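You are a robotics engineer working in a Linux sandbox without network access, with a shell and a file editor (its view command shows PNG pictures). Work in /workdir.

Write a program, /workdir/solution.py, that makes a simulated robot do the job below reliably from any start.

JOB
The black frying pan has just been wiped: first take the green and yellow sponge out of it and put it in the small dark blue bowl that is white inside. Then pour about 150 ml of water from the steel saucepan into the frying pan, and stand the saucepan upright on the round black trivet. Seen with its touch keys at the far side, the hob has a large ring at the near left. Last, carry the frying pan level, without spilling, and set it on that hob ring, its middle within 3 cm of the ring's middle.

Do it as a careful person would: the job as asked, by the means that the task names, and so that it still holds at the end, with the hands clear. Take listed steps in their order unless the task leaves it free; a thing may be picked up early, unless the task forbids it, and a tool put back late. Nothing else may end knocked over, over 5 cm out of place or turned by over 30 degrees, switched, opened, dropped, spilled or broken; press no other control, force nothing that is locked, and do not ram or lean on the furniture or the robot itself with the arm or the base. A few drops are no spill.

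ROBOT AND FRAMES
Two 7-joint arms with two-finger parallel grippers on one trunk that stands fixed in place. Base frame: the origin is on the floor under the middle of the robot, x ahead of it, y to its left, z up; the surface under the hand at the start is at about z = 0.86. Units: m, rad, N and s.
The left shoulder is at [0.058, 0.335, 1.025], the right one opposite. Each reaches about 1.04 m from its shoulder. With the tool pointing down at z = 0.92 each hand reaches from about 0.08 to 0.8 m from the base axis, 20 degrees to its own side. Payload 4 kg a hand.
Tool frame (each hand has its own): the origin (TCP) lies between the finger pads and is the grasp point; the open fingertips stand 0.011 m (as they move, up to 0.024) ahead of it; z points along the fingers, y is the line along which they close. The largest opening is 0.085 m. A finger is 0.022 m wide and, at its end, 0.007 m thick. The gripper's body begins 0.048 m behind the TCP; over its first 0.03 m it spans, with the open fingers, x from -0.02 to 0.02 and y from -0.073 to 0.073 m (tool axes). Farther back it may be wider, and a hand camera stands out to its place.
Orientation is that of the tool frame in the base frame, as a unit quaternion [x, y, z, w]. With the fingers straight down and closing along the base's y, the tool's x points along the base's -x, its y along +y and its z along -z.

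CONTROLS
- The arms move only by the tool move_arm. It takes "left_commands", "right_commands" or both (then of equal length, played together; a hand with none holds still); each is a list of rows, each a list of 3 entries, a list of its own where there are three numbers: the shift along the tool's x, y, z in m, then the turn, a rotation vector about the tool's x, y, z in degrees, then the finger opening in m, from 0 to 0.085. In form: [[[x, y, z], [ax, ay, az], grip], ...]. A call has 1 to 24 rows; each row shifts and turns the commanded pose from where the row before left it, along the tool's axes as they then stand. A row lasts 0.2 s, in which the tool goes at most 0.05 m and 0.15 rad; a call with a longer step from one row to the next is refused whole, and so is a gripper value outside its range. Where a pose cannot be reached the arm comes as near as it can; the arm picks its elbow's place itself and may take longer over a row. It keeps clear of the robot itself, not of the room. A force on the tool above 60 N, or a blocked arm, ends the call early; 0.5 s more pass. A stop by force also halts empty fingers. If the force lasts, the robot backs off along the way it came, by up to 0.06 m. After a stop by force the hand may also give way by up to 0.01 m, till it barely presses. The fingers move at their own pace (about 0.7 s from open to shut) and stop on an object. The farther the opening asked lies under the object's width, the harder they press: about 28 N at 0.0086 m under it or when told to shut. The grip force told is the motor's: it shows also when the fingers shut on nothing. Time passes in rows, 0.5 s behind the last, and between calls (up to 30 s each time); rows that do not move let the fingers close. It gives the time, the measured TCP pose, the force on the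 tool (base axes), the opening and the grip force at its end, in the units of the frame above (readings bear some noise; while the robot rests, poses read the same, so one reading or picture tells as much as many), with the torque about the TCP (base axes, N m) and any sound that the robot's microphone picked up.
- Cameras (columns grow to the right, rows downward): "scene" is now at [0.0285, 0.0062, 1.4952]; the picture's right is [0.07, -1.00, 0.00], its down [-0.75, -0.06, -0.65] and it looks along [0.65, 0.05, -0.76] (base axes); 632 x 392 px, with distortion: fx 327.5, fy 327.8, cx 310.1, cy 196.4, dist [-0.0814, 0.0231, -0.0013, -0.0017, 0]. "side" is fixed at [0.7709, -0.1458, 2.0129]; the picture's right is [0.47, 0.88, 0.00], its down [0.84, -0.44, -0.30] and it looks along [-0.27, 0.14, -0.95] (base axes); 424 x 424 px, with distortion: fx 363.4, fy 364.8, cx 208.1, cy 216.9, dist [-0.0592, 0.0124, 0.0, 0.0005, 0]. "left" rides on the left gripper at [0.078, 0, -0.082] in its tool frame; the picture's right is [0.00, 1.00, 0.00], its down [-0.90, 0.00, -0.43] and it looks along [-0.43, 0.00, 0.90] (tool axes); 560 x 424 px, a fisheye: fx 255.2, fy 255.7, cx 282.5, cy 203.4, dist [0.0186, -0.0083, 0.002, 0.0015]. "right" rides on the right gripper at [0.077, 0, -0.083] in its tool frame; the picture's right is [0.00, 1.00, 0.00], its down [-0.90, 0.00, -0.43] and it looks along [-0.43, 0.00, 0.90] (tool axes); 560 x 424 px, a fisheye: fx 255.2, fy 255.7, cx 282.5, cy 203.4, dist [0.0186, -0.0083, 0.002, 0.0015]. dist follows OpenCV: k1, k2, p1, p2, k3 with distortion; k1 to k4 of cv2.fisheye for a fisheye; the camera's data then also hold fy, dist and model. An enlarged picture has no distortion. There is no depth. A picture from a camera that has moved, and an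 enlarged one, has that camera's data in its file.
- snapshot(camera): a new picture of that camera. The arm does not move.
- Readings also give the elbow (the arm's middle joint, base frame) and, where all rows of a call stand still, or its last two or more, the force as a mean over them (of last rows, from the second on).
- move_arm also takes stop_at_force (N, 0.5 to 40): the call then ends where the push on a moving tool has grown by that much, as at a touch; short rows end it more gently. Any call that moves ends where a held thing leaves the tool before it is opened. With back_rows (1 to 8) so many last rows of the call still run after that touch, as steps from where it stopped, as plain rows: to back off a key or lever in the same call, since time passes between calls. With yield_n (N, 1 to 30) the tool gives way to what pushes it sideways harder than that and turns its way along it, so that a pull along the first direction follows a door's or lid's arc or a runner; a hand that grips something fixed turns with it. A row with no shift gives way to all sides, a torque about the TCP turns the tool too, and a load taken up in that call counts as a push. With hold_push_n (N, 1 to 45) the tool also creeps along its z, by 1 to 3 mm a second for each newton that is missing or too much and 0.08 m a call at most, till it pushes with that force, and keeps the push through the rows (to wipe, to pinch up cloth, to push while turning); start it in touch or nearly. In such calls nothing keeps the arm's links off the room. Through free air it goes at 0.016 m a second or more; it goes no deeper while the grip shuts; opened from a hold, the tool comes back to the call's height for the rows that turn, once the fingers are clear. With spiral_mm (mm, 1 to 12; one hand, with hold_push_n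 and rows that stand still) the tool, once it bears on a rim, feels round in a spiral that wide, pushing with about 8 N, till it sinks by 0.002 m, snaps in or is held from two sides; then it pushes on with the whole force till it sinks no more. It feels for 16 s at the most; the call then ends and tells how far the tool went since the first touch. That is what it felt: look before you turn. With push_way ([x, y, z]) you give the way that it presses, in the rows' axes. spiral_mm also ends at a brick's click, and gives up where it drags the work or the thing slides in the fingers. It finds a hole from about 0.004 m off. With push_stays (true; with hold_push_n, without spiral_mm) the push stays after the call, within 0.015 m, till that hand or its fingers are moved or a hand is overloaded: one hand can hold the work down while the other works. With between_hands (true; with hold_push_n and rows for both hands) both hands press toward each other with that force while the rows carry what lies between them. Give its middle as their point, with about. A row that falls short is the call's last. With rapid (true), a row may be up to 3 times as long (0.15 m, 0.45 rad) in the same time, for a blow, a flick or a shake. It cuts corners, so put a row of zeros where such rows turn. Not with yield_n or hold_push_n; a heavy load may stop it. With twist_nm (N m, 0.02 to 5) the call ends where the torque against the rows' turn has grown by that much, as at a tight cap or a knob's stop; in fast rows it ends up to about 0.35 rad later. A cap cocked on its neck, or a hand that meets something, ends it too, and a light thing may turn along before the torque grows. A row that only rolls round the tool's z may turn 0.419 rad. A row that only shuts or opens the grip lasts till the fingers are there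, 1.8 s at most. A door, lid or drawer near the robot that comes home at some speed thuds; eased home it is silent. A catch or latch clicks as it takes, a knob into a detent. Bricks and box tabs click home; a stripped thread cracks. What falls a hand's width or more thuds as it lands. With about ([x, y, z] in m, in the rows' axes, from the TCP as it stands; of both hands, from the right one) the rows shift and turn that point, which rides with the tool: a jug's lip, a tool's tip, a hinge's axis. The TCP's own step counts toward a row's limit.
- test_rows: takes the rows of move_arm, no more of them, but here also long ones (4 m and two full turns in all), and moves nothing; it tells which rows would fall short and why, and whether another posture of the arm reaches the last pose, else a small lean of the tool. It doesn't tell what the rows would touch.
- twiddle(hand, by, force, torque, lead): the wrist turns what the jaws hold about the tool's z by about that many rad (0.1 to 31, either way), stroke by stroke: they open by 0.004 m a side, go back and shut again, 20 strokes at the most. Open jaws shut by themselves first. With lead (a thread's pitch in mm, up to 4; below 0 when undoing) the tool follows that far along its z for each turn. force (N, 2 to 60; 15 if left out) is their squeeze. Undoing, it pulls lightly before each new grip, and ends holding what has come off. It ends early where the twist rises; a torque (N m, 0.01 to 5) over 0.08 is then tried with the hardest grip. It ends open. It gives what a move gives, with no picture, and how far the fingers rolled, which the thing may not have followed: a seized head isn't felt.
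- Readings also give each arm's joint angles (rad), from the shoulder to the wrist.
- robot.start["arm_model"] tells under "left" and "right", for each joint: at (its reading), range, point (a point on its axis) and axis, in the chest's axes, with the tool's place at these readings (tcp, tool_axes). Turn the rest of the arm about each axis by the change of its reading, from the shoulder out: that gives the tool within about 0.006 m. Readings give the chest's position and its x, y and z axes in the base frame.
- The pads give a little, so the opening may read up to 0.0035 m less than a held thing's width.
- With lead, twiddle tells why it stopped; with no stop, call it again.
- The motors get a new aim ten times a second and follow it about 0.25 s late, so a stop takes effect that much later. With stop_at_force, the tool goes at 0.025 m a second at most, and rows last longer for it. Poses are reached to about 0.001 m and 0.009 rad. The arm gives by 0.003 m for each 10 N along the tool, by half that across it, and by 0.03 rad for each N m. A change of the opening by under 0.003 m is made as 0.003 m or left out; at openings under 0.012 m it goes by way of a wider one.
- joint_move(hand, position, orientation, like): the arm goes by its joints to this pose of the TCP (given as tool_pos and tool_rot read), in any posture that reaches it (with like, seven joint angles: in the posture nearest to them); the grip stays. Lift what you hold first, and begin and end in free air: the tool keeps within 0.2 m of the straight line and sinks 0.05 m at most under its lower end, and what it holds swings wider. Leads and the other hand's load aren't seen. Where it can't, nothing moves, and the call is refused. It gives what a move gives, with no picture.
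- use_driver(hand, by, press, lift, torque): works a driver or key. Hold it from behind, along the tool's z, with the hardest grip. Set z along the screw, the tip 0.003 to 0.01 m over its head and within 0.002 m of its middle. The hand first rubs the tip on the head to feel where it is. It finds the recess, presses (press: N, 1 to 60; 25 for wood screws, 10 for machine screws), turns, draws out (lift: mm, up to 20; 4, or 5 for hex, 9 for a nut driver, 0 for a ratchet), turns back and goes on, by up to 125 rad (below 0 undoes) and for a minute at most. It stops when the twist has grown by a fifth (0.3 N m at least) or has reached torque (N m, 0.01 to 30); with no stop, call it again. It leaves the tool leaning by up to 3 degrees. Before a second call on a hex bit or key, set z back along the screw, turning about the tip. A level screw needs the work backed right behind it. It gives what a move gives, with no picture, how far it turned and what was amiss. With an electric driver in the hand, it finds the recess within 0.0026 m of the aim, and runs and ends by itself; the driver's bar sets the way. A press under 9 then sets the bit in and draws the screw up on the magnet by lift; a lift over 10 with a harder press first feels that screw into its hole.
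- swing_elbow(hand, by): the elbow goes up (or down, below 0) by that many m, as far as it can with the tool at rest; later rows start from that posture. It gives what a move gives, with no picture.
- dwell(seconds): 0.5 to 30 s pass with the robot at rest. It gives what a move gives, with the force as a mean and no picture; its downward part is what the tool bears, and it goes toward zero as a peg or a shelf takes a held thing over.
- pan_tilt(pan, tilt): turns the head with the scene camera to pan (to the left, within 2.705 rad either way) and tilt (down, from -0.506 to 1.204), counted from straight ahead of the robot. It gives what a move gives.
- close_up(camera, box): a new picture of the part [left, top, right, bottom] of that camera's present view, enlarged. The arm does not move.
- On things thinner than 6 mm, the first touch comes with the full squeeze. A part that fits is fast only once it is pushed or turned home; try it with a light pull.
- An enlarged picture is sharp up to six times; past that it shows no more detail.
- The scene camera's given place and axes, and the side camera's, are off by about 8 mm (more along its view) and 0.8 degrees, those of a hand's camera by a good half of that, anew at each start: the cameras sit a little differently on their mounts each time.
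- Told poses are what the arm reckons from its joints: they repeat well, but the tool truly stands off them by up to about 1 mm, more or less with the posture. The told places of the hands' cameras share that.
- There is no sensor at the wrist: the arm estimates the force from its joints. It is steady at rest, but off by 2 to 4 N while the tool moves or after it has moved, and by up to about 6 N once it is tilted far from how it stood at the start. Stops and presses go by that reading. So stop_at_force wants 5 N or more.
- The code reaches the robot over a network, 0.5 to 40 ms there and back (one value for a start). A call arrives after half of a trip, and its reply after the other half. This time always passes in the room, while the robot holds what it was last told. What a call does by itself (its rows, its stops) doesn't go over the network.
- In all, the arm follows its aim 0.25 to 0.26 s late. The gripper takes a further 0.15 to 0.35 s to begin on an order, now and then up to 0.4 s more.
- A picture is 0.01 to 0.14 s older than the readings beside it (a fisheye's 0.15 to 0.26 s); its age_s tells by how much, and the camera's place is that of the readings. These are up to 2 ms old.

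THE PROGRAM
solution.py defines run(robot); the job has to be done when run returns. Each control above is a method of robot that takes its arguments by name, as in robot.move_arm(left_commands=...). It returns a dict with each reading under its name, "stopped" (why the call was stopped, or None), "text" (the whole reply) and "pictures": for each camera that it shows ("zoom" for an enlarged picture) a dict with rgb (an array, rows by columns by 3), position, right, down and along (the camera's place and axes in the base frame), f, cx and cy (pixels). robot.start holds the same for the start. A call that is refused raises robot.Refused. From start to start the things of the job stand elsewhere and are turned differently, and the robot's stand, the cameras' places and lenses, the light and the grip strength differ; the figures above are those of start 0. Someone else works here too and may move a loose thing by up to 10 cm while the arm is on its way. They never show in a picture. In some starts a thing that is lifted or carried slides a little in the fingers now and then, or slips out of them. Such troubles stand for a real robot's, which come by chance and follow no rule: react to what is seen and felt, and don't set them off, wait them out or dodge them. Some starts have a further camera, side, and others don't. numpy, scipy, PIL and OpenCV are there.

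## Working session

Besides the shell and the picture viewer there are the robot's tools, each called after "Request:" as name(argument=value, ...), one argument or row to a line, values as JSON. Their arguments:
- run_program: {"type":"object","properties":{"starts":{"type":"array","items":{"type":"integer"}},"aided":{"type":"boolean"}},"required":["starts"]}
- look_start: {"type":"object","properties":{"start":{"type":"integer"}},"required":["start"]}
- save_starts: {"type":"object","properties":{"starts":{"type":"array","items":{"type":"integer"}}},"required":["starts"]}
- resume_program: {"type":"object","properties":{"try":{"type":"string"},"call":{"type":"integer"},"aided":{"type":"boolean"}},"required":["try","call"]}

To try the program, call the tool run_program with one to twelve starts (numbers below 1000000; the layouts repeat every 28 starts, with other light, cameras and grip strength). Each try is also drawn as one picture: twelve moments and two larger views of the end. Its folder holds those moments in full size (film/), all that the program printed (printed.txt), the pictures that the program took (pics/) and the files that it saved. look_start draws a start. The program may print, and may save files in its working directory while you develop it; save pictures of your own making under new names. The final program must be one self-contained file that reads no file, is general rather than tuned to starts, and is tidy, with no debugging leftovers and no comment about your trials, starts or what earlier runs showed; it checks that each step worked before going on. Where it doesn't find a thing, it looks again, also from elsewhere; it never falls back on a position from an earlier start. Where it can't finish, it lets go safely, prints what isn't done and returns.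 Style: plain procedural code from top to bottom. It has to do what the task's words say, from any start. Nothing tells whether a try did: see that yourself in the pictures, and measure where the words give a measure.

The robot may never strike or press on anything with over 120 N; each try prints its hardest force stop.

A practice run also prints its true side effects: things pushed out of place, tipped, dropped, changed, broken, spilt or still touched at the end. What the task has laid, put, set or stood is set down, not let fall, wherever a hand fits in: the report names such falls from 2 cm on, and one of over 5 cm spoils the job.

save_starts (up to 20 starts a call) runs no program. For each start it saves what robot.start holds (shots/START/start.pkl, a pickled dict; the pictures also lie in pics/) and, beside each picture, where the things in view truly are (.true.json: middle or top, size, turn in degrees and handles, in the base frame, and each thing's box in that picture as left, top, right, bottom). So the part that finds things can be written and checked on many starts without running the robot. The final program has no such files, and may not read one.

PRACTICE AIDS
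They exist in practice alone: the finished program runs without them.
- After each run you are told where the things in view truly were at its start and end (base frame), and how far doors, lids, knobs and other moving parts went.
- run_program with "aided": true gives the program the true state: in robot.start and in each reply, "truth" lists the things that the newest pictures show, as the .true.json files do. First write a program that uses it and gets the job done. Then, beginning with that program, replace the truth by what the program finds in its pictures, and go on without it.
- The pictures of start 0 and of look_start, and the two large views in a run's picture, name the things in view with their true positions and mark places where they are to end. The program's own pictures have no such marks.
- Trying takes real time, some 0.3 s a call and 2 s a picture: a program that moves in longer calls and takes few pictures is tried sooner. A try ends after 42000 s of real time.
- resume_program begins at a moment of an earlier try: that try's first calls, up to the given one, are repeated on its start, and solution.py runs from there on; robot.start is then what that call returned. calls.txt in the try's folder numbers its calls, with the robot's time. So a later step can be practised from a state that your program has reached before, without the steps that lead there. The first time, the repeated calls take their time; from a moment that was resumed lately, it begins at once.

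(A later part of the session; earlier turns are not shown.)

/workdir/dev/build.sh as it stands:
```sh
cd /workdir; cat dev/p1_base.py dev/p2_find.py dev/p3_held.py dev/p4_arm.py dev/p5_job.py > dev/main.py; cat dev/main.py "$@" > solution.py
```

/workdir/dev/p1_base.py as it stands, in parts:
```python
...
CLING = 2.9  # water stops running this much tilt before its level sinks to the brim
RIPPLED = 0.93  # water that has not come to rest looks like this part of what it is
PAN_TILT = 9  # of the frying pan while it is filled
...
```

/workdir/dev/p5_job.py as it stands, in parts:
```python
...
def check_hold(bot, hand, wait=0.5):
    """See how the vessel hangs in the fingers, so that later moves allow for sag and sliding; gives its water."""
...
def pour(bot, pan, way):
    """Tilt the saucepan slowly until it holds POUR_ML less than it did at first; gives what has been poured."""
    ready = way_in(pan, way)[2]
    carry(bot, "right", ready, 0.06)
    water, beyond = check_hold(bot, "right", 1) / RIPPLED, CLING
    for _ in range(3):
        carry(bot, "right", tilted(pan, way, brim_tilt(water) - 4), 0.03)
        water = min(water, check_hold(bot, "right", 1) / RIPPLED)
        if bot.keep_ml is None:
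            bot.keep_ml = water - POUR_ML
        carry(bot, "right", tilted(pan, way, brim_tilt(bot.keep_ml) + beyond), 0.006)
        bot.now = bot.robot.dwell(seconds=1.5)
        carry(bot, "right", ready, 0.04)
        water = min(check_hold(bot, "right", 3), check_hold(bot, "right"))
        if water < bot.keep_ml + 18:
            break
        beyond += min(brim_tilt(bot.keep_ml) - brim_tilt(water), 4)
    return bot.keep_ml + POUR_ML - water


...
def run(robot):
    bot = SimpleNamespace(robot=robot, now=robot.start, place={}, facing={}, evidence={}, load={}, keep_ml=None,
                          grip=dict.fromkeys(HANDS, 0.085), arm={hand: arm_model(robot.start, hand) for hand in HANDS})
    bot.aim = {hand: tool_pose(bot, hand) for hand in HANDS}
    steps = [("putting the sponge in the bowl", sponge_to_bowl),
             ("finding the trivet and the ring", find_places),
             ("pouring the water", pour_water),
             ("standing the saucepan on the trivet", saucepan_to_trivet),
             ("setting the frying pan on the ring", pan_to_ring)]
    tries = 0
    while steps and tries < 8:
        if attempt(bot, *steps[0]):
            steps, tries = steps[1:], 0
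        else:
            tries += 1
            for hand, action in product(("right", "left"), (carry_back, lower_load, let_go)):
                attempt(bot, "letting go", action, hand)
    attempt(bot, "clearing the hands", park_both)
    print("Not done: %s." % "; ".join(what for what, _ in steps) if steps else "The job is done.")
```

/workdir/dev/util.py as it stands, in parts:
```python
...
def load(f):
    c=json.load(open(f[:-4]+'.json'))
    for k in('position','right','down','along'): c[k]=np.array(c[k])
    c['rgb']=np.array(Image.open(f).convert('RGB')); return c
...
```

```bash
cd /workdir && python3 - <<'E'
# did any loose thing ever move between pictures while nothing held it (aided runs)?
import glob,pickle,numpy as np,os
n=0
for d in sorted(glob.glob('runs/*')):
    f=d+'/log.pkl'
    if not os.path.exists(f): continue
    try: L=pickle.load(open(f,'rb'))
    except Exception as e: continue
    if not L or not isinstance(L[0],dict) or not L[0].get('truth'): continue
    n+=1
    first={}; held=set()
    for i,e in enumerate(L):
        for c in e.get('calls',[]):
            if c[0]=='held': held.add(c[1])
        for t in e.get('truth') or []:
            nm=t['name']; p=t.get('centre')
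            if p is None or nm in held or nm=='sponge': continue
            if nm in first and np.linalg.norm(np.array(p)-first[nm])>0.015: print(d,i,nm,first[nm],p)
            first[nm]=np.array(p)
print(n)
E
```

```text
runs/014_start29 0 meat pie [ 0.447 -0.692  0.881] [0.448, -0.472, 0.881]
runs/014_start29 1 meat pie [ 0.448 -0.472  0.881] [0.447, -0.692, 0.881]
runs/014_start29 1 meat pie [ 0.447 -0.692  0.881] [0.448, -0.472, 0.881]
runs/014_start29 2 meat pie [ 0.448 -0.472  0.881] [0.447, -0.692, 0.881]
runs/014_start29 2 meat pie [ 0.447 -0.692  0.881] [0.448, -0.472, 0.881]
runs/014_start29 3 meat pie [ 0.448 -0.472  0.881] [0.447, -0.692, 0.881]
runs/014_start29 3 meat pie [ 0.447 -0.692  0.881] [0.448, -0.472, 0.881]
runs/014_start29 4 meat pie [ 0.448 -0.472  0.881] [0.447, -0.692, 0.881]
runs/014_start29 4 meat pie [ 0.447 -0.692  0.881] [0.448, -0.472, 0.881]
runs/014_start29 5 meat pie [ 0.448 -0.472  0.881] [0.447, -0.692, 0.881]
runs/014_start29 5 meat pie [ 0.447 -0.692  0.881] [0.448, -0.472, 0.881]
runs/014_start29 6 meat pie [ 0.448 -0.472  0.881] [0.447, -0.692, 0.881]
runs/014_start29 6 meat pie [ 0.447 -0.692  0.881] [0.448, -0.472, 0.881]
runs/014_start29 7 meat pie [ 0.448 -0.472  0.881] [0.447, -0.692, 0.881]
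runs/014_start29 7 meat pie [ 0.447 -0.692  0.881] [0.448, -0.472, 0.881]
runs/014_start29 8 meat pie [ 0.448 -0.472  0.881] [0.447, -0.692, 0.881]
runs/014_start29 8 meat pie [ 0.447 -0.692  0.881] [0.448, -0.472, 0.881]
runs/014_start29 9 meat pie [ 0.448 -0.472  0.881] [0.447, -0.692, 0.881]
runs/014_start29 9 meat pie [ 0.447 -0.692  0.881] [0.448, -0.472, 0.881]
runs/014_start29 10 meat pie [ 0.448 -0.472  0.881] [0.447, -0.692, 0.881]
runs/014_start29 10 meat pie [ 0.447 -0.692  0.881] [0.448, -0.472, 0.881]
runs/014_start29 11 meat pie [ 0.448 -0.472  0.881] [0.447, -0.692, 0.881]
runs/014_start29 12 meat pie [ 0.447 -0.692  0.881] [0.448, -0.472, 0.881]
runs/014_start29 15 meat pie [ 0.448 -0.472  0.881] [0.447, -0.692, 0.881]
runs/014_start29 15 meat pie [ 0.447 -0.692  0.881] [0.448, -0.472, 0.881]
runs/014_start29 16 meat pie [ 0.448 -0.472  0.881] [0.447, -0.692, 0.881]
runs/014_start29 16 meat pie [ 0.447 -0.692  0.881] [0.448, -0.472, 0.881]
runs/014_start29 17 meat pie [ 0.448 -0.472  0.881] [0.447, -0.692, 0.881]
runs/014_start29 17 meat pie [ 0.447 -0.692  0.881] [0.448, -0.472, 0.881]
runs/014_start29 18 meat pie [ 0.448 -0.472  0.881] [0.447, -0.692, 0.881]
runs/014_start29 19 meat pie [ 0.447 -0.692  0.881] [0.448, -0.472, 0.881]
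runs/014_start29 22 meat pie [ 0.448 -0.472  0.881] [0.447, -0.692, 0.881]
runs/014_start29 22 meat pie [ 0.447 -0.692  0.881] [0.448, -0.472, 0.881]
runs/014_start29 23 meat pie [ 0.448 -0.472  0.881] [0.447, -0.692, 0.881]
runs/014_start29 23 meat pie [ 0.447 -0.692  0.881] [0.448, -0.472, 0.881]
runs/014_start29 24 meat pie [ 0.448 -0.472  0.881] [0.447, -0.692, 0.881]
runs/014_start29 24 meat pie [ 0.447 -0.692  0.881] [0.448, -0.472, 0.881]
runs/014_start29 25 meat pie [ 0.448 -0.472  0.881] [0.447, -0.692, 0.881]
runs/014_start29 26 meat pie [ 0.447 -0.692  0.881] [0.448, -0.472, 0.881]
runs/014_start29 29 meat pie [ 0.448 -0.472  0.881] [0.447, -0.692, 0.881]
runs/014_start29 29 meat pie [ 0.447 -0.692  0.881] [0.448, -0.472, 0.881]
runs/014_start29 30 meat pie [ 0.448 -0.472  0.881] [0.447, -0.692, 0.881]
runs/014_start29 30 meat pie [ 0.447 -0.692  0.881] [0.448, -0.472, 0.881]
runs/014_start29 31 meat pie [ 0.448 -0.472  0.881] [0.447, -0.692, 0.881]
runs/014_start29 31 meat pie [ 0.447 -0.692  0.881] [0.448, -0.472, 0.881]
runs/014_start29 32 meat pie [ 0.448 -0.472  0.881] [0.447, -0.692, 0.881]
runs/014_start29 33 meat pie [ 0.447 -0.692  0.881] [0.448, -0.472, 0.881]
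runs/014_start29 35 meat pie [ 0.448 -0.472  0.881] [0.447, -0.692, 0.881]
runs/014_start29 35 meat pie [ 0.447 -0.692  0.881] [0.448, -0.472, 0.881]
runs/014_start29 36 meat pie [ 0.448 -0.472  0.881] [0.447, -0.692, 0.881]
runs/014_start29 36 meat pie [ 0.447 -0.692  0.881] [0.448, -0.472, 0.881]
runs/014_start29 37 meat pie [ 0.448 -0.472  0.881] [0.447, -0.692, 0.881]
runs/014_start29 37 meat pie [ 0.447 -0.692  0.881] [0.448, -0.472, 0.881]
runs/014_start29 38 meat pie [ 0.448 -0.472  0.881] [0.447, -0.692, 0.881]
runs/014_start29 39 meat pie [ 0.447 -0.692  0.881] [0.448, -0.472, 0.881]
runs/014_start32 0 meat pie [ 0.397 -0.792  0.881] [0.398, -0.572, 0.881]
runs/014_start32 1 meat pie [ 0.398 -0.572  0.881] [0.397, -0.792, 0.881]
runs/014_start32 1 meat pie [ 0.397 -0.792  0.881] [0.398, -0.572, 0.881]
runs/014_start32 5 meat pie [ 0.398 -0.572  0.881] [0.397, -0.792, 0.881]
runs/014_start32 5 meat pie [ 0.397 -0.792  0.881] [0.398, -0.572, 0.881]
runs/014_start32 8 meat pie [ 0.398 -0.572  0.881] [0.397, -0.792, 0.881]
runs/014_start32 8 meat pie [ 0.397 -0.792  0.881] [0.398, -0.572, 0.881]
runs/014_start32 11 meat pie [ 0.398 -0.572  0.881] [0.397, -0.792, 0.881]
runs/014_start32 11 meat pie [ 0.397 -0.792  0.881] [0.398, -0.572, 0.881]
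runs/014_start32 14 meat pie [ 0.398 -0.572  0.881] [0.397, -0.792, 0.881]
runs/014_start32 14 meat pie [ 0.397 -0.792  0.881] [0.398, -0.572, 0.881]
runs/015_start29 0 meat pie [ 0.447 -0.692  0.881] [0.448, -0.472, 0.881]
runs/015_start29 1 meat pie [ 0.448 -0.472  0.881] [0.447, -0.692, 0.881]
runs/015_start29 1 meat pie [ 0.447 -0.692  0.881] [0.448, -0.472, 0.881]
runs/015_start29 2 meat pie [ 0.448 -0.472  0.881] [0.447, -0.692, 0.881]
runs/015_start29 2 meat pie [ 0.447 -0.692  0.881] [0.448, -0.472, 0.881]
runs/015_start29 3 meat pie [ 0.448 -0.472  0.881] [0.447, -0.692, 0.881]
runs/015_start29 3 meat pie [ 0.447 -0.692  0.881] [0.448, -0.472, 0.881]
runs/015_start29 4 meat pie [ 0.448 -0.472  0.881] [0.447, -0.692, 0.881]
runs/015_start29 4 meat pie [ 0.447 -0.692  0.881] [0.448, -0.472, 0.881]
runs/015_start29 5 meat pie [ 0.448 -0.472  0.881] [0.447, -0.692, 0.881]
runs/015_start29 5 meat pie [ 0.447 -0.692  0.881] [0.448, -0.472, 0.881]
runs/015_start29 6 meat pie [ 0.448 -0.472  0.881] [0.447, -0.692, 0.881]
runs/015_start29 6 meat pie [ 0.447 -0.692  0.881] [0.448, -0.472, 0.881]
runs/015_start29 7 meat pie [ 0.448 -0.472  0.881] [0.447, -0.692, 0.881]
runs/015_start29 7 meat pie [ 0.447 -0.692  0.881] [0.448, -0.472, 0.881]
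runs/015_start29 16 frying pan [0.623 0.147 0.903] [0.6, 0.154, 0.903]
runs/015_start29 16 meat pie [ 0.448 -0.472  0.881] [0.447, -0.692, 0.881]
runs/015_start29 16 meat pie [ 0.447 -0.692  0.881] [0.448, -0.472, 0.881]
runs/015_start29 25 meat pie [ 0.448 -0.472  0.881] [0.447, -0.692, 0.881]
runs/015_start29 25 meat pie [ 0.447 -0.692  0.881] [0.448, -0.472, 0.881]
runs/015_start29 34 meat pie [ 0.448 -0.472  0.881] [0.447, -0.692, 0.881]
runs/015_start29 34 meat pie [ 0.447 -0.692  0.881] [0.448, -0.472, 0.881]
runs/015_start29 43 meat pie [ 0.448 -0.472  0.881] [0.447, -0.692, 0.881]
runs/015_start29 43 meat pie [ 0.447 -0.692  0.881] [0.448, -0.472, 0.881]
runs/015_start29 46 meat pie [ 0.448 -0.472  0.881] [0.447, -0.692, 0.881]
runs/015_start29 47 meat pie [ 0.447 -0.692  0.881] [0.448, -0.472, 0.881]
runs/015_start29 47 meat pie [ 0.448 -0.472  0.881] [0.447, -0.692, 0.881]
runs/015_start29 48 meat pie [ 0.447 -0.692  0.881] [0.448, -0.472, 0.881]
runs/015_start29 48 meat pie [ 0.448 -0.472  0.881] [0.447, -0.692, 0.881]
runs/015_start32 0 meat pie [ 0.397 -0.792  0.881] [0.398, -0.572, 0.881]
runs/015_start32 7 meat pie [ 0.398 -0.572  0.881] [0.397, -0.792, 0.881]
runs/015_start32 7 meat pie [ 0.397 -0.792  0.881] [0.398, -0.572, 0.881]
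runs/015_start32 17 meat pie [ 0.398 -0.572  0.881] [0.397, -0.792, 0.881]
runs/015_start32 17 meat pie [ 0.397 -0.792  0.881] [0.398, -0.572, 0.881]
runs/015_start32 18 meat pie [ 0.398 -0.572  0.881] [0.397, -0.792, 0.881]
runs/015_start32 19 meat pie [ 0.397 -0.792  0.881] [0.398, -0.572, 0.881]
runs/015_start32 19 meat pie [ 0.398 -0.572  0.881] [0.397, -0.792, 0.881]
runs/015_start32 20 meat pie [ 0.397 -0.792  0.881] [0.398, -0.572, 0.881]
runs/015_start32 20 meat pie [ 0.398 -0.572  0.881] [0.397, -0.792, 0.881]
runs/016_start29 0 meat pie [ 0.447 -0.692  0.881] [0.448, -0.472, 0.881]
runs/016_start29 1 meat pie [ 0.448 -0.472  0.881] [0.447, -0.692, 0.881]
runs/016_start29 1 meat pie [ 0.447 -0.692  0.881] [0.448, -0.472, 0.881]
runs/016_start29 2 meat pie [ 0.448 -0.472  0.881] [0.447, -0.692, 0.881]
runs/016_start29 2 meat pie [ 0.447 -0.692  0.881] [0.448, -0.472, 0.881]
runs/016_start29 3 meat pie [ 0.448 -0.472  0.881] [0.447, -0.692, 0.881]
runs/016_start29 3 meat pie [ 0.447 -0.692  0.881] [0.448, -0.472, 0.881]
runs/016_start29 4 meat pie [ 0.448 -0.472  0.881] [0.447, -0.692, 0.881]
runs/016_start29 4 meat pie [ 0.447 -0.692  0.881] [0.448, -0.472, 0.881]
runs/016_start29 5 meat pie [ 0.448 -0.472  0.881] [0.447, -0.692, 0.881]
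runs/016_start29 5 meat pie [ 0.447 -0.692  0.881] [0.448, -0.472, 0.881]
runs/016_start29 6 meat pie [ 0.448 -0.472  0.881] [0.447, -0.692, 0.881]
runs/016_start29 6 meat pie [ 0.447 -0.692  0.881] [0.448, -0.472, 0.881]
runs/016_start29 7 meat pie [ 0.448 -0.472  0.881] [0.447, -0.692, 0.881]
runs/016_start29 7 meat pie [ 0.447 -0.692  0.881] [0.448, -0.472, 0.881]
runs/016_start29 27 meat pie [ 0.448 -0.472  0.881] [0.447, -0.692, 0.881]
runs/016_start29 27 meat pie [ 0.447 -0.692  0.881] [0.448, -0.472, 0.881]
runs/016_start29 28 meat pie [ 0.448 -0.472  0.881] [0.447, -0.692, 0.881]
runs/016_start29 28 meat pie [ 0.447 -0.692  0.881] [0.448, -0.472, 0.881]
runs/016_start29 29 meat pie [ 0.448 -0.472  0.881] [0.447, -0.692, 0.881]
runs/016_start29 30 meat pie [ 0.447 -0.692  0.881] [0.448, -0.472, 0.881]
runs/016_start29 31 meat pie [ 0.448 -0.472  0.881] [0.447, -0.692, 0.881]
runs/016_start29 31 meat pie [ 0.447 -0.692  0.881] [0.448, -0.472, 0.881]
runs/016_start29 32 meat pie [ 0.448 -0.472  0.881] [0.447, -0.692, 0.881]
runs/016_start29 32 meat pie [ 0.447 -0.692  0.881] [0.448, -0.472, 0.881]
runs/016_start29 33 meat pie [ 0.448 -0.472  0.881] [0.447, -0.692, 0.881]
runs/016_start29 33 meat pie [ 0.447 -0.692  0.881] [0.448, -0.472, 0.881]
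runs/016_start29 34 meat pie [ 0.448 -0.472  0.881] [0.447, -0.692, 0.881]
runs/016_start29 35 meat pie [ 0.447 -0.692  0.881] [0.448, -0.472, 0.881]
runs/016_start29 36 meat pie [ 0.448 -0.472  0.881] [0.447, -0.692, 0.881]
runs/016_start29 36 meat pie [ 0.447 -0.692  0.881] [0.448, -0.472, 0.881]
runs/016_start29 37 meat pie [ 0.448 -0.472  0.881] [0.447, -0.692, 0.881]
runs/016_start29 37 meat pie [ 0.447 -0.692  0.881] [0.448, -0.472, 0.881]
runs/016_start29 38 meat pie [ 0.448 -0.472  0.881] [0.447, -0.692, 0.881]
runs/016_start29 38 meat pie [ 0.447 -0.692  0.881] [0.448, -0.472, 0.881]
runs/016_start29 39 meat pie [ 0.448 -0.472  0.881] [0.447, -0.692, 0.881]
runs/016_start29 39 meat pie [ 0.447 -0.692  0.881] [0.448, -0.472, 0.881]
runs/016_start32 0 meat pie [ 0.397 -0.792  0.881] [0.398, -0.572, 0.881]
runs/016_start32 7 meat pie [ 0.398 -0.572  0.881] [0.397, -0.792, 0.881]
runs/016_start32 7 meat pie [ 0.397 -0.792  0.881] [0.398, -0.572, 0.881]
runs/016_start32 11 meat pie [ 0.398 -0.572  0.881] [0.397, -0.792, 0.881]
runs/016_start32 12 meat pie [ 0.397 -0.792  0.881] [0.398, -0.572, 0.881]
runs/016_start32 17 meat pie [ 0.398 -0.572  0.881] [0.397, -0.792, 0.881]
runs/016_start32 17 meat pie [ 0.397 -0.792  0.881] [0.398, -0.572, 0.881]
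runs/016_start32 29 meat pie [ 0.398 -0.572  0.881] [0.397, -0.792, 0.881]
runs/016_start32 29 meat pie [ 0.397 -0.792  0.881] [0.398, -0.572, 0.881]
runs/016_start32 36 frying pan [0.571 0.045 0.903] [0.705, 0.138, 0.903]
runs/016_start32 39 meat pie [ 0.398 -0.572  0.881] [0.397, -0.792, 0.881]
runs/016_start32 39 meat pie [ 0.397 -0.792  0.881] [0.398, -0.572, 0.881]
runs/018_start56 0 meat pie [ 0.447 -0.692  0.881] [0.448, -0.472, 0.881]
runs/018_start56 1 meat pie [ 0.448 -0.472  0.881] [0.447, -0.692, 0.881]
runs/018_start58 0 meat pie [ 0.447 -0.742  0.881] [0.448, -0.522, 0.881]
runs/018_start58 7 meat pie [ 0.448 -0.522  0.881] [0.447, -0.742, 0.881]
runs/018_start58 7 meat pie [ 0.447 -0.742  0.881] [0.448, -0.522, 0.881]
runs/018_start58 8 meat pie [ 0.448 -0.522  0.881] [0.447, -0.742, 0.881]
runs/018_start58 8 meat pie [ 0.447 -0.742  0.881] [0.448, -0.522, 0.881]
runs/018_start60 0 meat pie [ 0.397 -0.792  0.881] [0.398, -0.572, 0.881]
runs/018_start60 7 meat pie [ 0.398 -0.572  0.881] [0.397, -0.792, 0.881]
runs/018_start60 7 meat pie [ 0.397 -0.792  0.881] [0.398, -0.572, 0.881]
runs/018_start60 8 meat pie [ 0.398 -0.572  0.881] [0.397, -0.792, 0.881]
runs/018_start60 8 meat pie [ 0.397 -0.792  0.881] [0.398, -0.572, 0.881]
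runs/018_start61 0 meat pie [ 0.397 -0.792  0.881] [0.398, -0.572, 0.881]
runs/018_start61 7 meat pie [ 0.398 -0.572  0.881] [0.397, -0.792, 0.881]
runs/018_start61 7 meat pie [ 0.397 -0.792  0.881] [0.398, -0.572, 0.881]
runs/018_start61 8 meat pie [ 0.398 -0.572  0.881] [0.397, -0.792, 0.881]
runs/018_start61 8 meat pie [ 0.397 -0.792  0.881] [0.398, -0.572, 0.881]
runs/018_start62 0 meat pie [ 0.447 -0.692  0.881] [0.448, -0.472, 0.881]
runs/018_start62 7 meat pie [ 0.448 -0.472  0.881] [0.447, -0.692, 0.881]
runs/018_start62 7 meat pie [ 0.447 -0.692  0.881] [0.448, -0.472, 0.881]
runs/018_start62 8 meat pie [ 0.448 -0.472  0.881] [0.447, -0.692, 0.881]
runs/018_start62 9 meat pie [ 0.447 -0.692  0.881] [0.448, -0.472, 0.881]
runs/018_start63 0 meat pie [ 0.497 -0.742  0.881] [0.498, -0.522, 0.881]
runs/018_start63 7 meat pie [ 0.498 -0.522  0.881] [0.497, -0.742, 0.881]
runs/018_start63 7 meat pie [ 0.497 -0.742  0.881] [0.498, -0.522, 0.881]
runs/018_start63 8 meat pie [ 0.498 -0.522  0.881] [0.497, -0.742, 0.881]
runs/018_start63 8 meat pie [ 0.497 -0.742  0.881] [0.498, -0.522, 0.881]
runs/018_start63 12 meat pie [ 0.498 -0.522  0.881] [0.497, -0.742, 0.881]
runs/018_start63 12 meat pie [ 0.497 -0.742  0.881] [0.498, -0.522, 0.881]
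runs/018_start63 13 meat pie [ 0.498 -0.522  0.881] [0.497, -0.742, 0.881]
runs/018_start63 13 meat pie [ 0.497 -0.742  0.881] [0.498, -0.522, 0.881]
runs/018_start64 0 meat pie [ 0.397 -0.792  0.881] [0.398, -0.572, 0.881]
runs/018_start65 0 meat pie [ 0.447 -0.742  0.881] [0.448, -0.522, 0.881]
runs/018_start65 4 meat pie [ 0.448 -0.522  0.881] [0.447, -0.742, 0.881]
runs/018_start65 4 meat pie [ 0.447 -0.742  0.881] [0.448, -0.522, 0.881]
runs/018_start65 11 meat pie [ 0.448 -0.522  0.881] [0.447, -0.742, 0.881]
runs/018_start65 11 meat pie [ 0.447 -0.742  0.881] [0.448, -0.522, 0.881]
runs/018_start65 12 meat pie [ 0.448 -0.522  0.881] [0.447, -0.742, 0.881]
runs/018_start65 12 meat pie [ 0.447 -0.742  0.881] [0.448, -0.522, 0.881]
runs/018_start67 0 meat pie [ 0.447 -0.742  0.881] [0.448, -0.522, 0.881]
runs/018_start67 7 meat pie [ 0.448 -0.522  0.881] [0.447, -0.742, 0.881]
runs/018_start67 7 meat pie [ 0.447 -0.742  0.881] [0.448, -0.522, 0.881]
runs/018_start67 8 meat pie [ 0.448 -0.522  0.881] [0.447, -0.742, 0.881]
runs/018_start67 8 meat pie [ 0.447 -0.742  0.881] [0.448, -0.522, 0.881]
runs/018_start67 9 meat pie [ 0.448 -0.522  0.881] [0.447, -0.742, 0.881]
runs/018_start67 9 meat pie [ 0.447 -0.742  0.881] [0.448, -0.522, 0.881]
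runs/018_start67 10 meat pie [ 0.448 -0.522  0.881] [0.447, -0.742, 0.881]
runs/018_start67 10 meat pie [ 0.447 -0.742  0.881] [0.448, -0.522, 0.881]
< truncated lines 203-2055 >
...0.447, -0.742, 0.881]
runs/034_start151 27 meat pie [ 0.447 -0.742  0.881] [0.448, -0.522, 0.881]
runs/034_start151 28 meat pie [ 0.448 -0.522  0.881] [0.447, -0.742, 0.881]
runs/034_start151 28 meat pie [ 0.447 -0.742  0.881] [0.448, -0.522, 0.881]
runs/034_start151 29 meat pie [ 0.448 -0.522  0.881] [0.447, -0.742, 0.881]
runs/034_start151 29 meat pie [ 0.447 -0.742  0.881] [0.448, -0.522, 0.881]
runs/034_start151 30 meat pie [ 0.448 -0.522  0.881] [0.447, -0.742, 0.881]
runs/034_start151 30 meat pie [ 0.447 -0.742  0.881] [0.448, -0.522, 0.881]
runs/034_start151 31 meat pie [ 0.448 -0.522  0.881] [0.447, -0.742, 0.881]
runs/034_start151 32 meat pie [ 0.447 -0.742  0.881] [0.448, -0.522, 0.881]
runs/034_start151 32 meat pie [ 0.448 -0.522  0.881] [0.447, -0.742, 0.881]
runs/034_start151 33 meat pie [ 0.447 -0.742  0.881] [0.448, -0.522, 0.881]
runs/034_start151 33 meat pie [ 0.448 -0.522  0.881] [0.447, -0.742, 0.881]
runs/034_start151 34 meat pie [ 0.447 -0.742  0.881] [0.448, -0.522, 0.881]
runs/034_start151 34 meat pie [ 0.448 -0.522  0.881] [0.447, -0.742, 0.881]
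runs/034_start151 35 meat pie [ 0.447 -0.742  0.881] [0.448, -0.522, 0.881]
runs/034_start151 35 meat pie [ 0.448 -0.522  0.881] [0.447, -0.742, 0.881]
runs/034_start151 36 meat pie [ 0.447 -0.742  0.881] [0.448, -0.522, 0.881]
runs/035_start143 0 meat pie [ 0.397 -0.792  0.881] [0.398, -0.572, 0.881]
runs/035_start143 5 meat pie [ 0.398 -0.572  0.881] [0.397, -0.792, 0.881]
runs/035_start143 5 meat pie [ 0.397 -0.792  0.881] [0.398, -0.572, 0.881]
runs/035_start143 6 meat pie [ 0.398 -0.572  0.881] [0.397, -0.792, 0.881]
runs/035_start143 6 meat pie [ 0.397 -0.792  0.881] [0.398, -0.572, 0.881]
runs/035_start143 9 meat pie [ 0.398 -0.572  0.881] [0.397, -0.792, 0.881]
runs/035_start143 9 meat pie [ 0.397 -0.792  0.881] [0.398, -0.572, 0.881]
runs/035_start143 10 meat pie [ 0.398 -0.572  0.881] [0.397, -0.792, 0.881]
runs/035_start143 10 meat pie [ 0.397 -0.792  0.881] [0.398, -0.572, 0.881]
runs/035_start143 11 meat pie [ 0.398 -0.572  0.881] [0.397, -0.792, 0.881]
runs/035_start143 11 meat pie [ 0.397 -0.792  0.881] [0.398, -0.572, 0.881]
runs/035_start143 12 meat pie [ 0.398 -0.572  0.881] [0.397, -0.792, 0.881]
runs/035_start143 12 meat pie [ 0.397 -0.792  0.881] [0.398, -0.572, 0.881]
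runs/035_start143 13 meat pie [ 0.398 -0.572  0.881] [0.397, -0.792, 0.881]
runs/035_start143 13 meat pie [ 0.397 -0.792  0.881] [0.398, -0.572, 0.881]
runs/035_start143 14 meat pie [ 0.398 -0.572  0.881] [0.397, -0.792, 0.881]
runs/035_start143 14 meat pie [ 0.397 -0.792  0.881] [0.398, -0.572, 0.881]
runs/035_start143 15 meat pie [ 0.398 -0.572  0.881] [0.397, -0.792, 0.881]
runs/035_start143 15 meat pie [ 0.397 -0.792  0.881] [0.398, -0.572, 0.881]
runs/035_start143 16 meat pie [ 0.398 -0.572  0.881] [0.397, -0.792, 0.881]
runs/035_start143 16 meat pie [ 0.397 -0.792  0.881] [0.398, -0.572, 0.881]
runs/035_start143 17 meat pie [ 0.398 -0.572  0.881] [0.397, -0.792, 0.881]
runs/035_start143 17 meat pie [ 0.397 -0.792  0.881] [0.398, -0.572, 0.881]
runs/035_start143 18 meat pie [ 0.398 -0.572  0.881] [0.397, -0.792, 0.881]
runs/035_start143 18 meat pie [ 0.397 -0.792  0.881] [0.398, -0.572, 0.881]
runs/035_start143 19 meat pie [ 0.398 -0.572  0.881] [0.397, -0.792, 0.881]
runs/035_start143 19 meat pie [ 0.397 -0.792  0.881] [0.398, -0.572, 0.881]
runs/035_start146 0 meat pie [ 0.447 -0.692  0.881] [0.448, -0.472, 0.881]
runs/035_start146 5 meat pie [ 0.448 -0.472  0.881] [0.447, -0.692, 0.881]
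runs/035_start146 5 meat pie [ 0.447 -0.692  0.881] [0.448, -0.472, 0.881]
runs/035_start146 6 meat pie [ 0.448 -0.472  0.881] [0.447, -0.692, 0.881]
runs/035_start146 6 meat pie [ 0.447 -0.692  0.881] [0.448, -0.472, 0.881]
runs/035_start146 9 meat pie [ 0.448 -0.472  0.881] [0.447, -0.692, 0.881]
runs/035_start146 9 meat pie [ 0.447 -0.692  0.881] [0.448, -0.472, 0.881]
runs/035_start146 10 meat pie [ 0.448 -0.472  0.881] [0.447, -0.692, 0.881]
runs/035_start146 16 meat pie [ 0.447 -0.692  0.881] [0.448, -0.472, 0.881]
runs/035_start146 17 meat pie [ 0.448 -0.472  0.881] [0.447, -0.692, 0.881]
runs/035_start146 17 meat pie [ 0.447 -0.692  0.881] [0.448, -0.472, 0.881]
runs/035_start146 18 meat pie [ 0.448 -0.472  0.881] [0.447, -0.692, 0.881]
runs/035_start146 18 meat pie [ 0.447 -0.692  0.881] [0.448, -0.472, 0.881]
runs/035_start146 19 meat pie [ 0.448 -0.472  0.881] [0.447, -0.692, 0.881]
runs/035_start146 19 meat pie [ 0.447 -0.692  0.881] [0.448, -0.472, 0.881]
runs/035_start146 21 meat pie [ 0.448 -0.472  0.881] [0.447, -0.692, 0.881]
runs/035_start146 22 meat pie [ 0.447 -0.692  0.881] [0.448, -0.472, 0.881]
runs/035_start146 22 meat pie [ 0.448 -0.472  0.881] [0.447, -0.692, 0.881]
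runs/035_start146 23 meat pie [ 0.447 -0.692  0.881] [0.448, -0.472, 0.881]
runs/035_start146 23 meat pie [ 0.448 -0.472  0.881] [0.447, -0.692, 0.881]
runs/035_start146 24 meat pie [ 0.447 -0.692  0.881] [0.448, -0.472, 0.881]
runs/035_start146 24 meat pie [ 0.448 -0.472  0.881] [0.447, -0.692, 0.881]
runs/035_start146 25 meat pie [ 0.447 -0.692  0.881] [0.448, -0.472, 0.881]
runs/035_start147 0 meat pie [ 0.497 -0.742  0.881] [0.498, -0.522, 0.881]
runs/035_start147 5 meat pie [ 0.498 -0.522  0.881] [0.497, -0.742, 0.881]
runs/035_start147 5 meat pie [ 0.497 -0.742  0.881] [0.498, -0.522, 0.881]
runs/035_start147 6 meat pie [ 0.498 -0.522  0.881] [0.497, -0.742, 0.881]
runs/035_start147 6 meat pie [ 0.497 -0.742  0.881] [0.498, -0.522, 0.881]
runs/035_start147 9 meat pie [ 0.498 -0.522  0.881] [0.497, -0.742, 0.881]
runs/035_start147 9 meat pie [ 0.497 -0.742  0.881] [0.498, -0.522, 0.881]
runs/035_start147 10 meat pie [ 0.498 -0.522  0.881] [0.497, -0.742, 0.881]
runs/035_start147 10 meat pie [ 0.497 -0.742  0.881] [0.498, -0.522, 0.881]
runs/035_start147 11 meat pie [ 0.498 -0.522  0.881] [0.497, -0.742, 0.881]
runs/035_start147 11 meat pie [ 0.497 -0.742  0.881] [0.498, -0.522, 0.881]
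runs/035_start147 12 meat pie [ 0.498 -0.522  0.881] [0.497, -0.742, 0.881]
runs/035_start147 12 meat pie [ 0.497 -0.742  0.881] [0.498, -0.522, 0.881]
runs/035_start147 13 meat pie [ 0.498 -0.522  0.881] [0.497, -0.742, 0.881]
runs/035_start147 13 meat pie [ 0.497 -0.742  0.881] [0.498, -0.522, 0.881]
runs/035_start147 14 meat pie [ 0.498 -0.522  0.881] [0.497, -0.742, 0.881]
runs/035_start147 14 meat pie [ 0.497 -0.742  0.881] [0.498, -0.522, 0.881]
runs/035_start147 15 meat pie [ 0.498 -0.522  0.881] [0.497, -0.742, 0.881]
runs/035_start147 15 meat pie [ 0.497 -0.742  0.881] [0.498, -0.522, 0.881]
runs/035_start147 16 meat pie [ 0.498 -0.522  0.881] [0.497, -0.742, 0.881]
runs/035_start147 16 meat pie [ 0.497 -0.742  0.881] [0.498, -0.522, 0.881]
runs/035_start147 17 meat pie [ 0.498 -0.522  0.881] [0.497, -0.742, 0.881]
runs/035_start147 17 meat pie [ 0.497 -0.742  0.881] [0.498, -0.522, 0.881]
runs/035_start147 18 meat pie [ 0.498 -0.522  0.881] [0.497, -0.742, 0.881]
runs/035_start147 18 meat pie [ 0.497 -0.742  0.881] [0.498, -0.522, 0.881]
runs/035_start147 19 meat pie [ 0.498 -0.522  0.881] [0.497, -0.742, 0.881]
runs/035_start147 19 meat pie [ 0.497 -0.742  0.881] [0.498, -0.522, 0.881]
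runs/035_start147 21 meat pie [ 0.498 -0.522  0.881] [0.497, -0.742, 0.881]
runs/035_start147 22 meat pie [ 0.497 -0.742  0.881] [0.498, -0.522, 0.881]
runs/035_start147 22 meat pie [ 0.498 -0.522  0.881] [0.497, -0.742, 0.881]
runs/035_start147 23 meat pie [ 0.497 -0.742  0.881] [0.498, -0.522, 0.881]
runs/035_start147 23 meat pie [ 0.498 -0.522  0.881] [0.497, -0.742, 0.881]
runs/035_start147 24 meat pie [ 0.497 -0.742  0.881] [0.498, -0.522, 0.881]
runs/035_start147 24 meat pie [ 0.498 -0.522  0.881] [0.497, -0.742, 0.881]
runs/035_start147 25 meat pie [ 0.497 -0.742  0.881] [0.498, -0.522, 0.881]
runs/035_start148 0 meat pie [ 0.397 -0.792  0.881] [0.398, -0.572, 0.881]
runs/035_start148 5 meat pie [ 0.398 -0.572  0.881] [0.397, -0.792, 0.881]
runs/035_start148 5 meat pie [ 0.397 -0.792  0.881] [0.398, -0.572, 0.881]
runs/035_start148 6 meat pie [ 0.398 -0.572  0.881] [0.397, -0.792, 0.881]
runs/035_start148 6 meat pie [ 0.397 -0.792  0.881] [0.398, -0.572, 0.881]
runs/035_start148 9 meat pie [ 0.398 -0.572  0.881] [0.397, -0.792, 0.881]
runs/035_start148 9 meat pie [ 0.397 -0.792  0.881] [0.398, -0.572, 0.881]
runs/035_start148 10 meat pie [ 0.398 -0.572  0.881] [0.397, -0.792, 0.881]
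runs/035_start148 10 meat pie [ 0.397 -0.792  0.881] [0.398, -0.572, 0.881]
runs/035_start148 11 meat pie [ 0.398 -0.572  0.881] [0.397, -0.792, 0.881]
runs/035_start148 11 meat pie [ 0.397 -0.792  0.881] [0.398, -0.572, 0.881]
runs/035_start148 12 meat pie [ 0.398 -0.572  0.881] [0.397, -0.792, 0.881]
runs/035_start148 12 meat pie [ 0.397 -0.792  0.881] [0.398, -0.572, 0.881]
runs/035_start148 13 meat pie [ 0.398 -0.572  0.881] [0.397, -0.792, 0.881]
runs/035_start148 13 meat pie [ 0.397 -0.792  0.881] [0.398, -0.572, 0.881]
runs/035_start148 14 meat pie [ 0.398 -0.572  0.881] [0.397, -0.792, 0.881]
runs/035_start148 14 meat pie [ 0.397 -0.792  0.881] [0.398, -0.572, 0.881]
runs/035_start148 15 meat pie [ 0.398 -0.572  0.881] [0.397, -0.792, 0.881]
runs/035_start148 15 meat pie [ 0.397 -0.792  0.881] [0.398, -0.572, 0.881]
runs/035_start148 16 meat pie [ 0.398 -0.572  0.881] [0.397, -0.792, 0.881]
runs/035_start148 16 meat pie [ 0.397 -0.792  0.881] [0.398, -0.572, 0.881]
runs/035_start148 17 meat pie [ 0.398 -0.572  0.881] [0.397, -0.792, 0.881]
runs/035_start148 17 meat pie [ 0.397 -0.792  0.881] [0.398, -0.572, 0.881]
runs/035_start148 18 meat pie [ 0.398 -0.572  0.881] [0.397, -0.792, 0.881]
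runs/035_start148 18 meat pie [ 0.397 -0.792  0.881] [0.398, -0.572, 0.881]
runs/035_start148 19 meat pie [ 0.398 -0.572  0.881] [0.397, -0.792, 0.881]
runs/035_start148 19 meat pie [ 0.397 -0.792  0.881] [0.398, -0.572, 0.881]
runs/035_start149 0 meat pie [ 0.447 -0.742  0.881] [0.448, -0.522, 0.881]
runs/035_start149 5 meat pie [ 0.448 -0.522  0.881] [0.447, -0.742, 0.881]
runs/035_start149 5 meat pie [ 0.447 -0.742  0.881] [0.448, -0.522, 0.881]
runs/035_start149 6 meat pie [ 0.448 -0.522  0.881] [0.447, -0.742, 0.881]
runs/035_start149 6 meat pie [ 0.447 -0.742  0.881] [0.448, -0.522, 0.881]
runs/035_start149 9 meat pie [ 0.448 -0.522  0.881] [0.447, -0.742, 0.881]
runs/035_start149 9 meat pie [ 0.447 -0.742  0.881] [0.448, -0.522, 0.881]
runs/035_start149 10 meat pie [ 0.448 -0.522  0.881] [0.447, -0.742, 0.881]
runs/035_start149 10 meat pie [ 0.447 -0.742  0.881] [0.448, -0.522, 0.881]
runs/035_start149 11 meat pie [ 0.448 -0.522  0.881] [0.447, -0.742, 0.881]
runs/035_start149 11 meat pie [ 0.447 -0.742  0.881] [0.448, -0.522, 0.881]
runs/035_start149 12 meat pie [ 0.448 -0.522  0.881] [0.447, -0.742, 0.881]
runs/035_start149 12 meat pie [ 0.447 -0.742  0.881] [0.448, -0.522, 0.881]
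runs/035_start149 13 meat pie [ 0.448 -0.522  0.881] [0.447, -0.742, 0.881]
runs/035_start149 13 meat pie [ 0.447 -0.742  0.881] [0.448, -0.522, 0.881]
runs/035_start149 14 meat pie [ 0.448 -0.522  0.881] [0.447, -0.742, 0.881]
runs/035_start149 14 meat pie [ 0.447 -0.742  0.881] [0.448, -0.522, 0.881]
runs/035_start149 15 meat pie [ 0.448 -0.522  0.881] [0.447, -0.742, 0.881]
runs/035_start149 15 meat pie [ 0.447 -0.742  0.881] [0.448, -0.522, 0.881]
runs/035_start149 16 meat pie [ 0.448 -0.522  0.881] [0.447, -0.742, 0.881]
runs/035_start149 16 meat pie [ 0.447 -0.742  0.881] [0.448, -0.522, 0.881]
runs/035_start149 17 meat pie [ 0.448 -0.522  0.881] [0.447, -0.742, 0.881]
runs/035_start149 17 meat pie [ 0.447 -0.742  0.881] [0.448, -0.522, 0.881]
runs/035_start149 18 meat pie [ 0.448 -0.522  0.881] [0.447, -0.742, 0.881]
runs/035_start149 18 meat pie [ 0.447 -0.742  0.881] [0.448, -0.522, 0.881]
runs/035_start149 19 meat pie [ 0.448 -0.522  0.881] [0.447, -0.742, 0.881]
runs/035_start149 19 meat pie [ 0.447 -0.742  0.881] [0.448, -0.522, 0.881]
runs/035_start149 20 meat pie [ 0.448 -0.522  0.881] [0.447, -0.742, 0.881]
runs/035_start149 21 meat pie [ 0.447 -0.742  0.881] [0.448, -0.522, 0.881]
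runs/035_start149 21 meat pie [ 0.448 -0.522  0.881] [0.447, -0.742, 0.881]
runs/035_start149 22 meat pie [ 0.447 -0.742  0.881] [0.448, -0.522, 0.881]
runs/035_start149 22 meat pie [ 0.448 -0.522  0.881] [0.447, -0.742, 0.881]
runs/035_start149 23 meat pie [ 0.447 -0.742  0.881] [0.448, -0.522, 0.881]
runs/035_start149 23 meat pie [ 0.448 -0.522  0.881] [0.447, -0.742, 0.881]
runs/035_start149 24 meat pie [ 0.447 -0.742  0.881] [0.448, -0.522, 0.881]
runs/035_start150 0 meat pie [ 0.497 -0.742  0.881] [0.498, -0.522, 0.881]
runs/035_start150 5 meat pie [ 0.498 -0.522  0.881] [0.497, -0.742, 0.881]
runs/035_start150 5 meat pie [ 0.497 -0.742  0.881] [0.498, -0.522, 0.881]
runs/035_start150 6 meat pie [ 0.498 -0.522  0.881] [0.497, -0.742, 0.881]
runs/035_start150 6 meat pie [ 0.497 -0.742  0.881] [0.498, -0.522, 0.881]
runs/035_start150 9 meat pie [ 0.498 -0.522  0.881] [0.497, -0.742, 0.881]
runs/035_start150 9 meat pie [ 0.497 -0.742  0.881] [0.498, -0.522, 0.881]
runs/035_start150 10 meat pie [ 0.498 -0.522  0.881] [0.497, -0.742, 0.881]
runs/035_start150 10 meat pie [ 0.497 -0.742  0.881] [0.498, -0.522, 0.881]
runs/035_start150 11 meat pie [ 0.498 -0.522  0.881] [0.497, -0.742, 0.881]
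runs/035_start150 11 meat pie [ 0.497 -0.742  0.881] [0.498, -0.522, 0.881]
runs/035_start150 12 meat pie [ 0.498 -0.522  0.881] [0.497, -0.742, 0.881]
runs/035_start150 12 meat pie [ 0.497 -0.742  0.881] [0.498, -0.522, 0.881]
runs/035_start150 13 meat pie [ 0.498 -0.522  0.881] [0.497, -0.742, 0.881]
runs/035_start150 13 meat pie [ 0.497 -0.742  0.881] [0.498, -0.522, 0.881]
runs/035_start150 14 meat pie [ 0.498 -0.522  0.881] [0.497, -0.742, 0.881]
runs/035_start150 14 meat pie [ 0.497 -0.742  0.881] [0.498, -0.522, 0.881]
runs/035_start150 15 meat pie [ 0.498 -0.522  0.881] [0.497, -0.742, 0.881]
runs/035_start150 15 meat pie [ 0.497 -0.742  0.881] [0.498, -0.522, 0.881]
runs/035_start150 16 meat pie [ 0.498 -0.522  0.881] [0.497, -0.742, 0.881]
runs/035_start150 16 meat pie [ 0.497 -0.742  0.881] [0.498, -0.522, 0.881]
runs/035_start150 17 meat pie [ 0.498 -0.522  0.881] [0.497, -0.742, 0.881]
runs/035_start150 17 meat pie [ 0.497 -0.742  0.881] [0.498, -0.522, 0.881]
runs/035_start150 18 meat pie [ 0.498 -0.522  0.881] [0.497, -0.742, 0.881]
runs/035_start150 18 meat pie [ 0.497 -0.742  0.881] [0.498, -0.522, 0.881]
runs/035_start150 19 meat pie [ 0.498 -0.522  0.881] [0.497, -0.742, 0.881]
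runs/035_start150 19 meat pie [ 0.497 -0.742  0.881] [0.498, -0.522, 0.881]
runs/035_start150 21 meat pie [ 0.498 -0.522  0.881] [0.497, -0.742, 0.881]
runs/035_start150 22 meat pie [ 0.497 -0.742  0.881] [0.498, -0.522, 0.881]
runs/035_start150 22 meat pie [ 0.498 -0.522  0.881] [0.497, -0.742, 0.881]
runs/035_start150 23 meat pie [ 0.497 -0.742  0.881] [0.498, -0.522, 0.881]
runs/035_start150 23 meat pie [ 0.498 -0.522  0.881] [0.497, -0.742, 0.881]
runs/035_start150 24 meat pie [ 0.497 -0.742  0.881] [0.498, -0.522, 0.881]
121
```

```bash
cd /workdir && python3 - <<'E'
p='dev/p5_job.py'; s=open(p).read()
s=s.replace('''        water = min(water, check_hold(bot, "right", 1) / RIPPLED)
''','''        water = min(check_hold(bot, "right", 1) / RIPPLED, water + 15)  # the level reads best near the brim
''')
open(p,'w').write(s)
p='dev/p1_base.py'; s=open(p).read()
s=s.replace('RIPPLED = 0.93 ','RIPPLED = 0.94 ')
open(p,'w').write(s)
E
cat > dev/e21.py <<'E'


# ======== dry run: the head camera shows nothing, so the hands' cameras have to find things
_picture = picture
def picture(bot, camera):
    cam = _picture(bot, camera)
    if camera == "scene":
        cam["rgb"] = 0 * cam["rgb"] + 100
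    return cam
def pour_water(bot): pass
saucepan_to_trivet = pan_to_ring = pour_water
E
sh dev/build.sh dev/hook.py dev/e21.py && sed -i 's/while steps and tries < 8/while steps and tries < 2/' solution.py && python3 -c "import solution"
```

```text
(no output)
```

Request:
run_program(
  starts=[143,147],
  aided=true,
)

```text
start 143: the program ran to its end; ended at 80 s after 26 calls; force stops 0; side effects: none; picture: runs/036_start143/film.png
truly, at the start (base frame, m): sponge middle [0.546, -0.026, 0.886]; navy flowered bowl middle [0.918, -0.06, 0.89], turned -78.0 degrees; saucepan middle [0.646, -0.369, 0.909], turned -173.0 degrees; frying pan middle [0.571, 0.045, 0.903], turned 70.0 degrees; trivet top [0.266, -0.255, 0.878], turned -86.0 degrees; hob back right ring top [0.348, 0.27, 0.866], turned 90.0 degrees; trivet middle [0.266, -0.255, 0.869], turned -86.0 degrees
truly, at the end (base frame, m): sponge middle [0.546, -0.026, 0.886]; navy flowered bowl middle [0.918, -0.06, 0.89], turned -78.0 degrees; saucepan middle [0.646, -0.369, 0.909], turned -173.0 degrees; frying pan middle [0.571, 0.045, 0.903], turned 70.0 degrees; trivet top [0.266, -0.255, 0.878], turned -86.0 degrees; hob back right ring top [0.348, 0.27, 0.866], turned 90.0 degrees; meat pie middle [0.397, -0.792, 0.881], turned 90.0 degrees; pastry brush middle [0.23, -0.717, 0.869], turned 90.0 degrees; meat pie middle [0.398, -0.572, 0.881], turned 90.0 degrees; flour bag middle [0.477, -1.021, 0.946], turned 134.0 degrees; glass bowl middle [0.65, -0.9, 0.887], turned 90.0 degrees
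truly, parts that move: hob one zone key slides from 0 (shut) to 2 (open) mm: -0 at the start, -0 to -0 on the way, -0 at the end; hob two zone key slides from 0 (shut) to 2 (open) mm: -0 at the start, -0 to -0 on the way, -0 at the end; hob three zone key slides from 0 (shut) to 2 (open) mm: -0 at the start, -0 to -0 on the way, -0 at the end; hob plus key slides from 0 (shut) to 2 (open) mm: -0 at the start, -0 to -0 on the way, -0 at the end; hob four zone key slides from 0 (shut) to 2 (open) mm: -0 at the start, -0 to -0 on the way, -0 at the end; hob minus key slides from 0 (shut) to 2 (open) mm: -0 at the start, -0 to -0 on the way, -0 at the end; hob power key slides from 0 (shut) to 2 (open) mm: -0 at the start, -0 to -0 on the way, -0 at the end
While putting the sponge in the bowl: cannot find the frying pan.
While putting the sponge in the bowl: cannot find the frying pan.
Not done: putting the sponge in the bowl; finding the trivet and the ring; pouring the water; standing the saucepan on the trivet; setting the frying pan on the ring.

start 147: the program ran to its end; ended at 150 s after 61 calls; force stops 0; side effects: none; picture: runs/036_start147/film.png
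truly, at the start (base frame, m): sponge middle [0.646, 0.024, 0.886]; navy flowered bowl middle [0.963, -0.33, 0.89], turned 71.0 degrees; saucepan middle [0.64, -0.353, 0.909], turned -90.0 degrees; frying pan middle [0.671, 0.095, 0.903], turned 70.0 degrees; trivet top [0.423, -0.274, 0.878], turned 8.0 degrees; hob back right ring top [0.448, 0.32, 0.866], turned 90.0 degrees; trivet middle [0.423, -0.274, 0.869], turned 8.0 degrees
truly, at the end (base frame, m): sponge middle [0.976, -0.33, 0.915]; navy flowered bowl middle [0.963, -0.33, 0.89], turned 71.0 degrees; saucepan middle [0.64, -0.353, 0.909], turned -90.0 degrees; frying pan middle [0.671, 0.095, 0.903], turned 70.0 degrees; trivet top [0.423, -0.274, 0.878], turned 8.0 degrees; hob back right ring top [0.448, 0.32, 0.866], turned 90.0 degrees; pastry brush middle [0.33, -0.667, 0.869], turned 90.0 degrees; meat pie middle [0.497, -0.742, 0.881], turned 90.0 degrees; meat pie middle [0.498, -0.522, 0.881], turned 90.0 degrees; flour bag middle [0.577, -0.971, 0.946], turned 134.0 degrees
truly, parts that move: hob plus key slides from 0 (shut) to 2 (open) mm: -0 at the start, -0 to -0 on the way, -0 at the end; hob one zone key slides from 0 (shut) to 2 (open) mm: -0 at the start, -0 to -0 on the way, -0 at the end; hob minus key slides from 0 (shut) to 2 (open) mm: -0 at the start, -0 to -0 on the way, -0 at the end; hob two zone key slides from 0 (shut) to 2 (open) mm: -0 at the start, -0 to -0 on the way, -0 at the end; hob power key slides from 0 (shut) to 2 (open) mm: -0 at the start, -0 to -0 on the way, -0 at the end; hob three zone key slides from 0 (shut) to 2 (open) mm: -0 at the start, -0 to -0 on the way, -0 at the end; hob four zone key slides from 0 (shut) to 2 (open) mm: -0 at the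 start, -0 to -0 on the way, -0 at the end
While finding the trivet and the ring: cannot find the trivet.
While finding the trivet and the ring: cannot find the ring or the trivet.
Not done: finding the trivet and the ring; pouring the water; standing the saucepan on the trivet; setting the frying pan on the ring.
```

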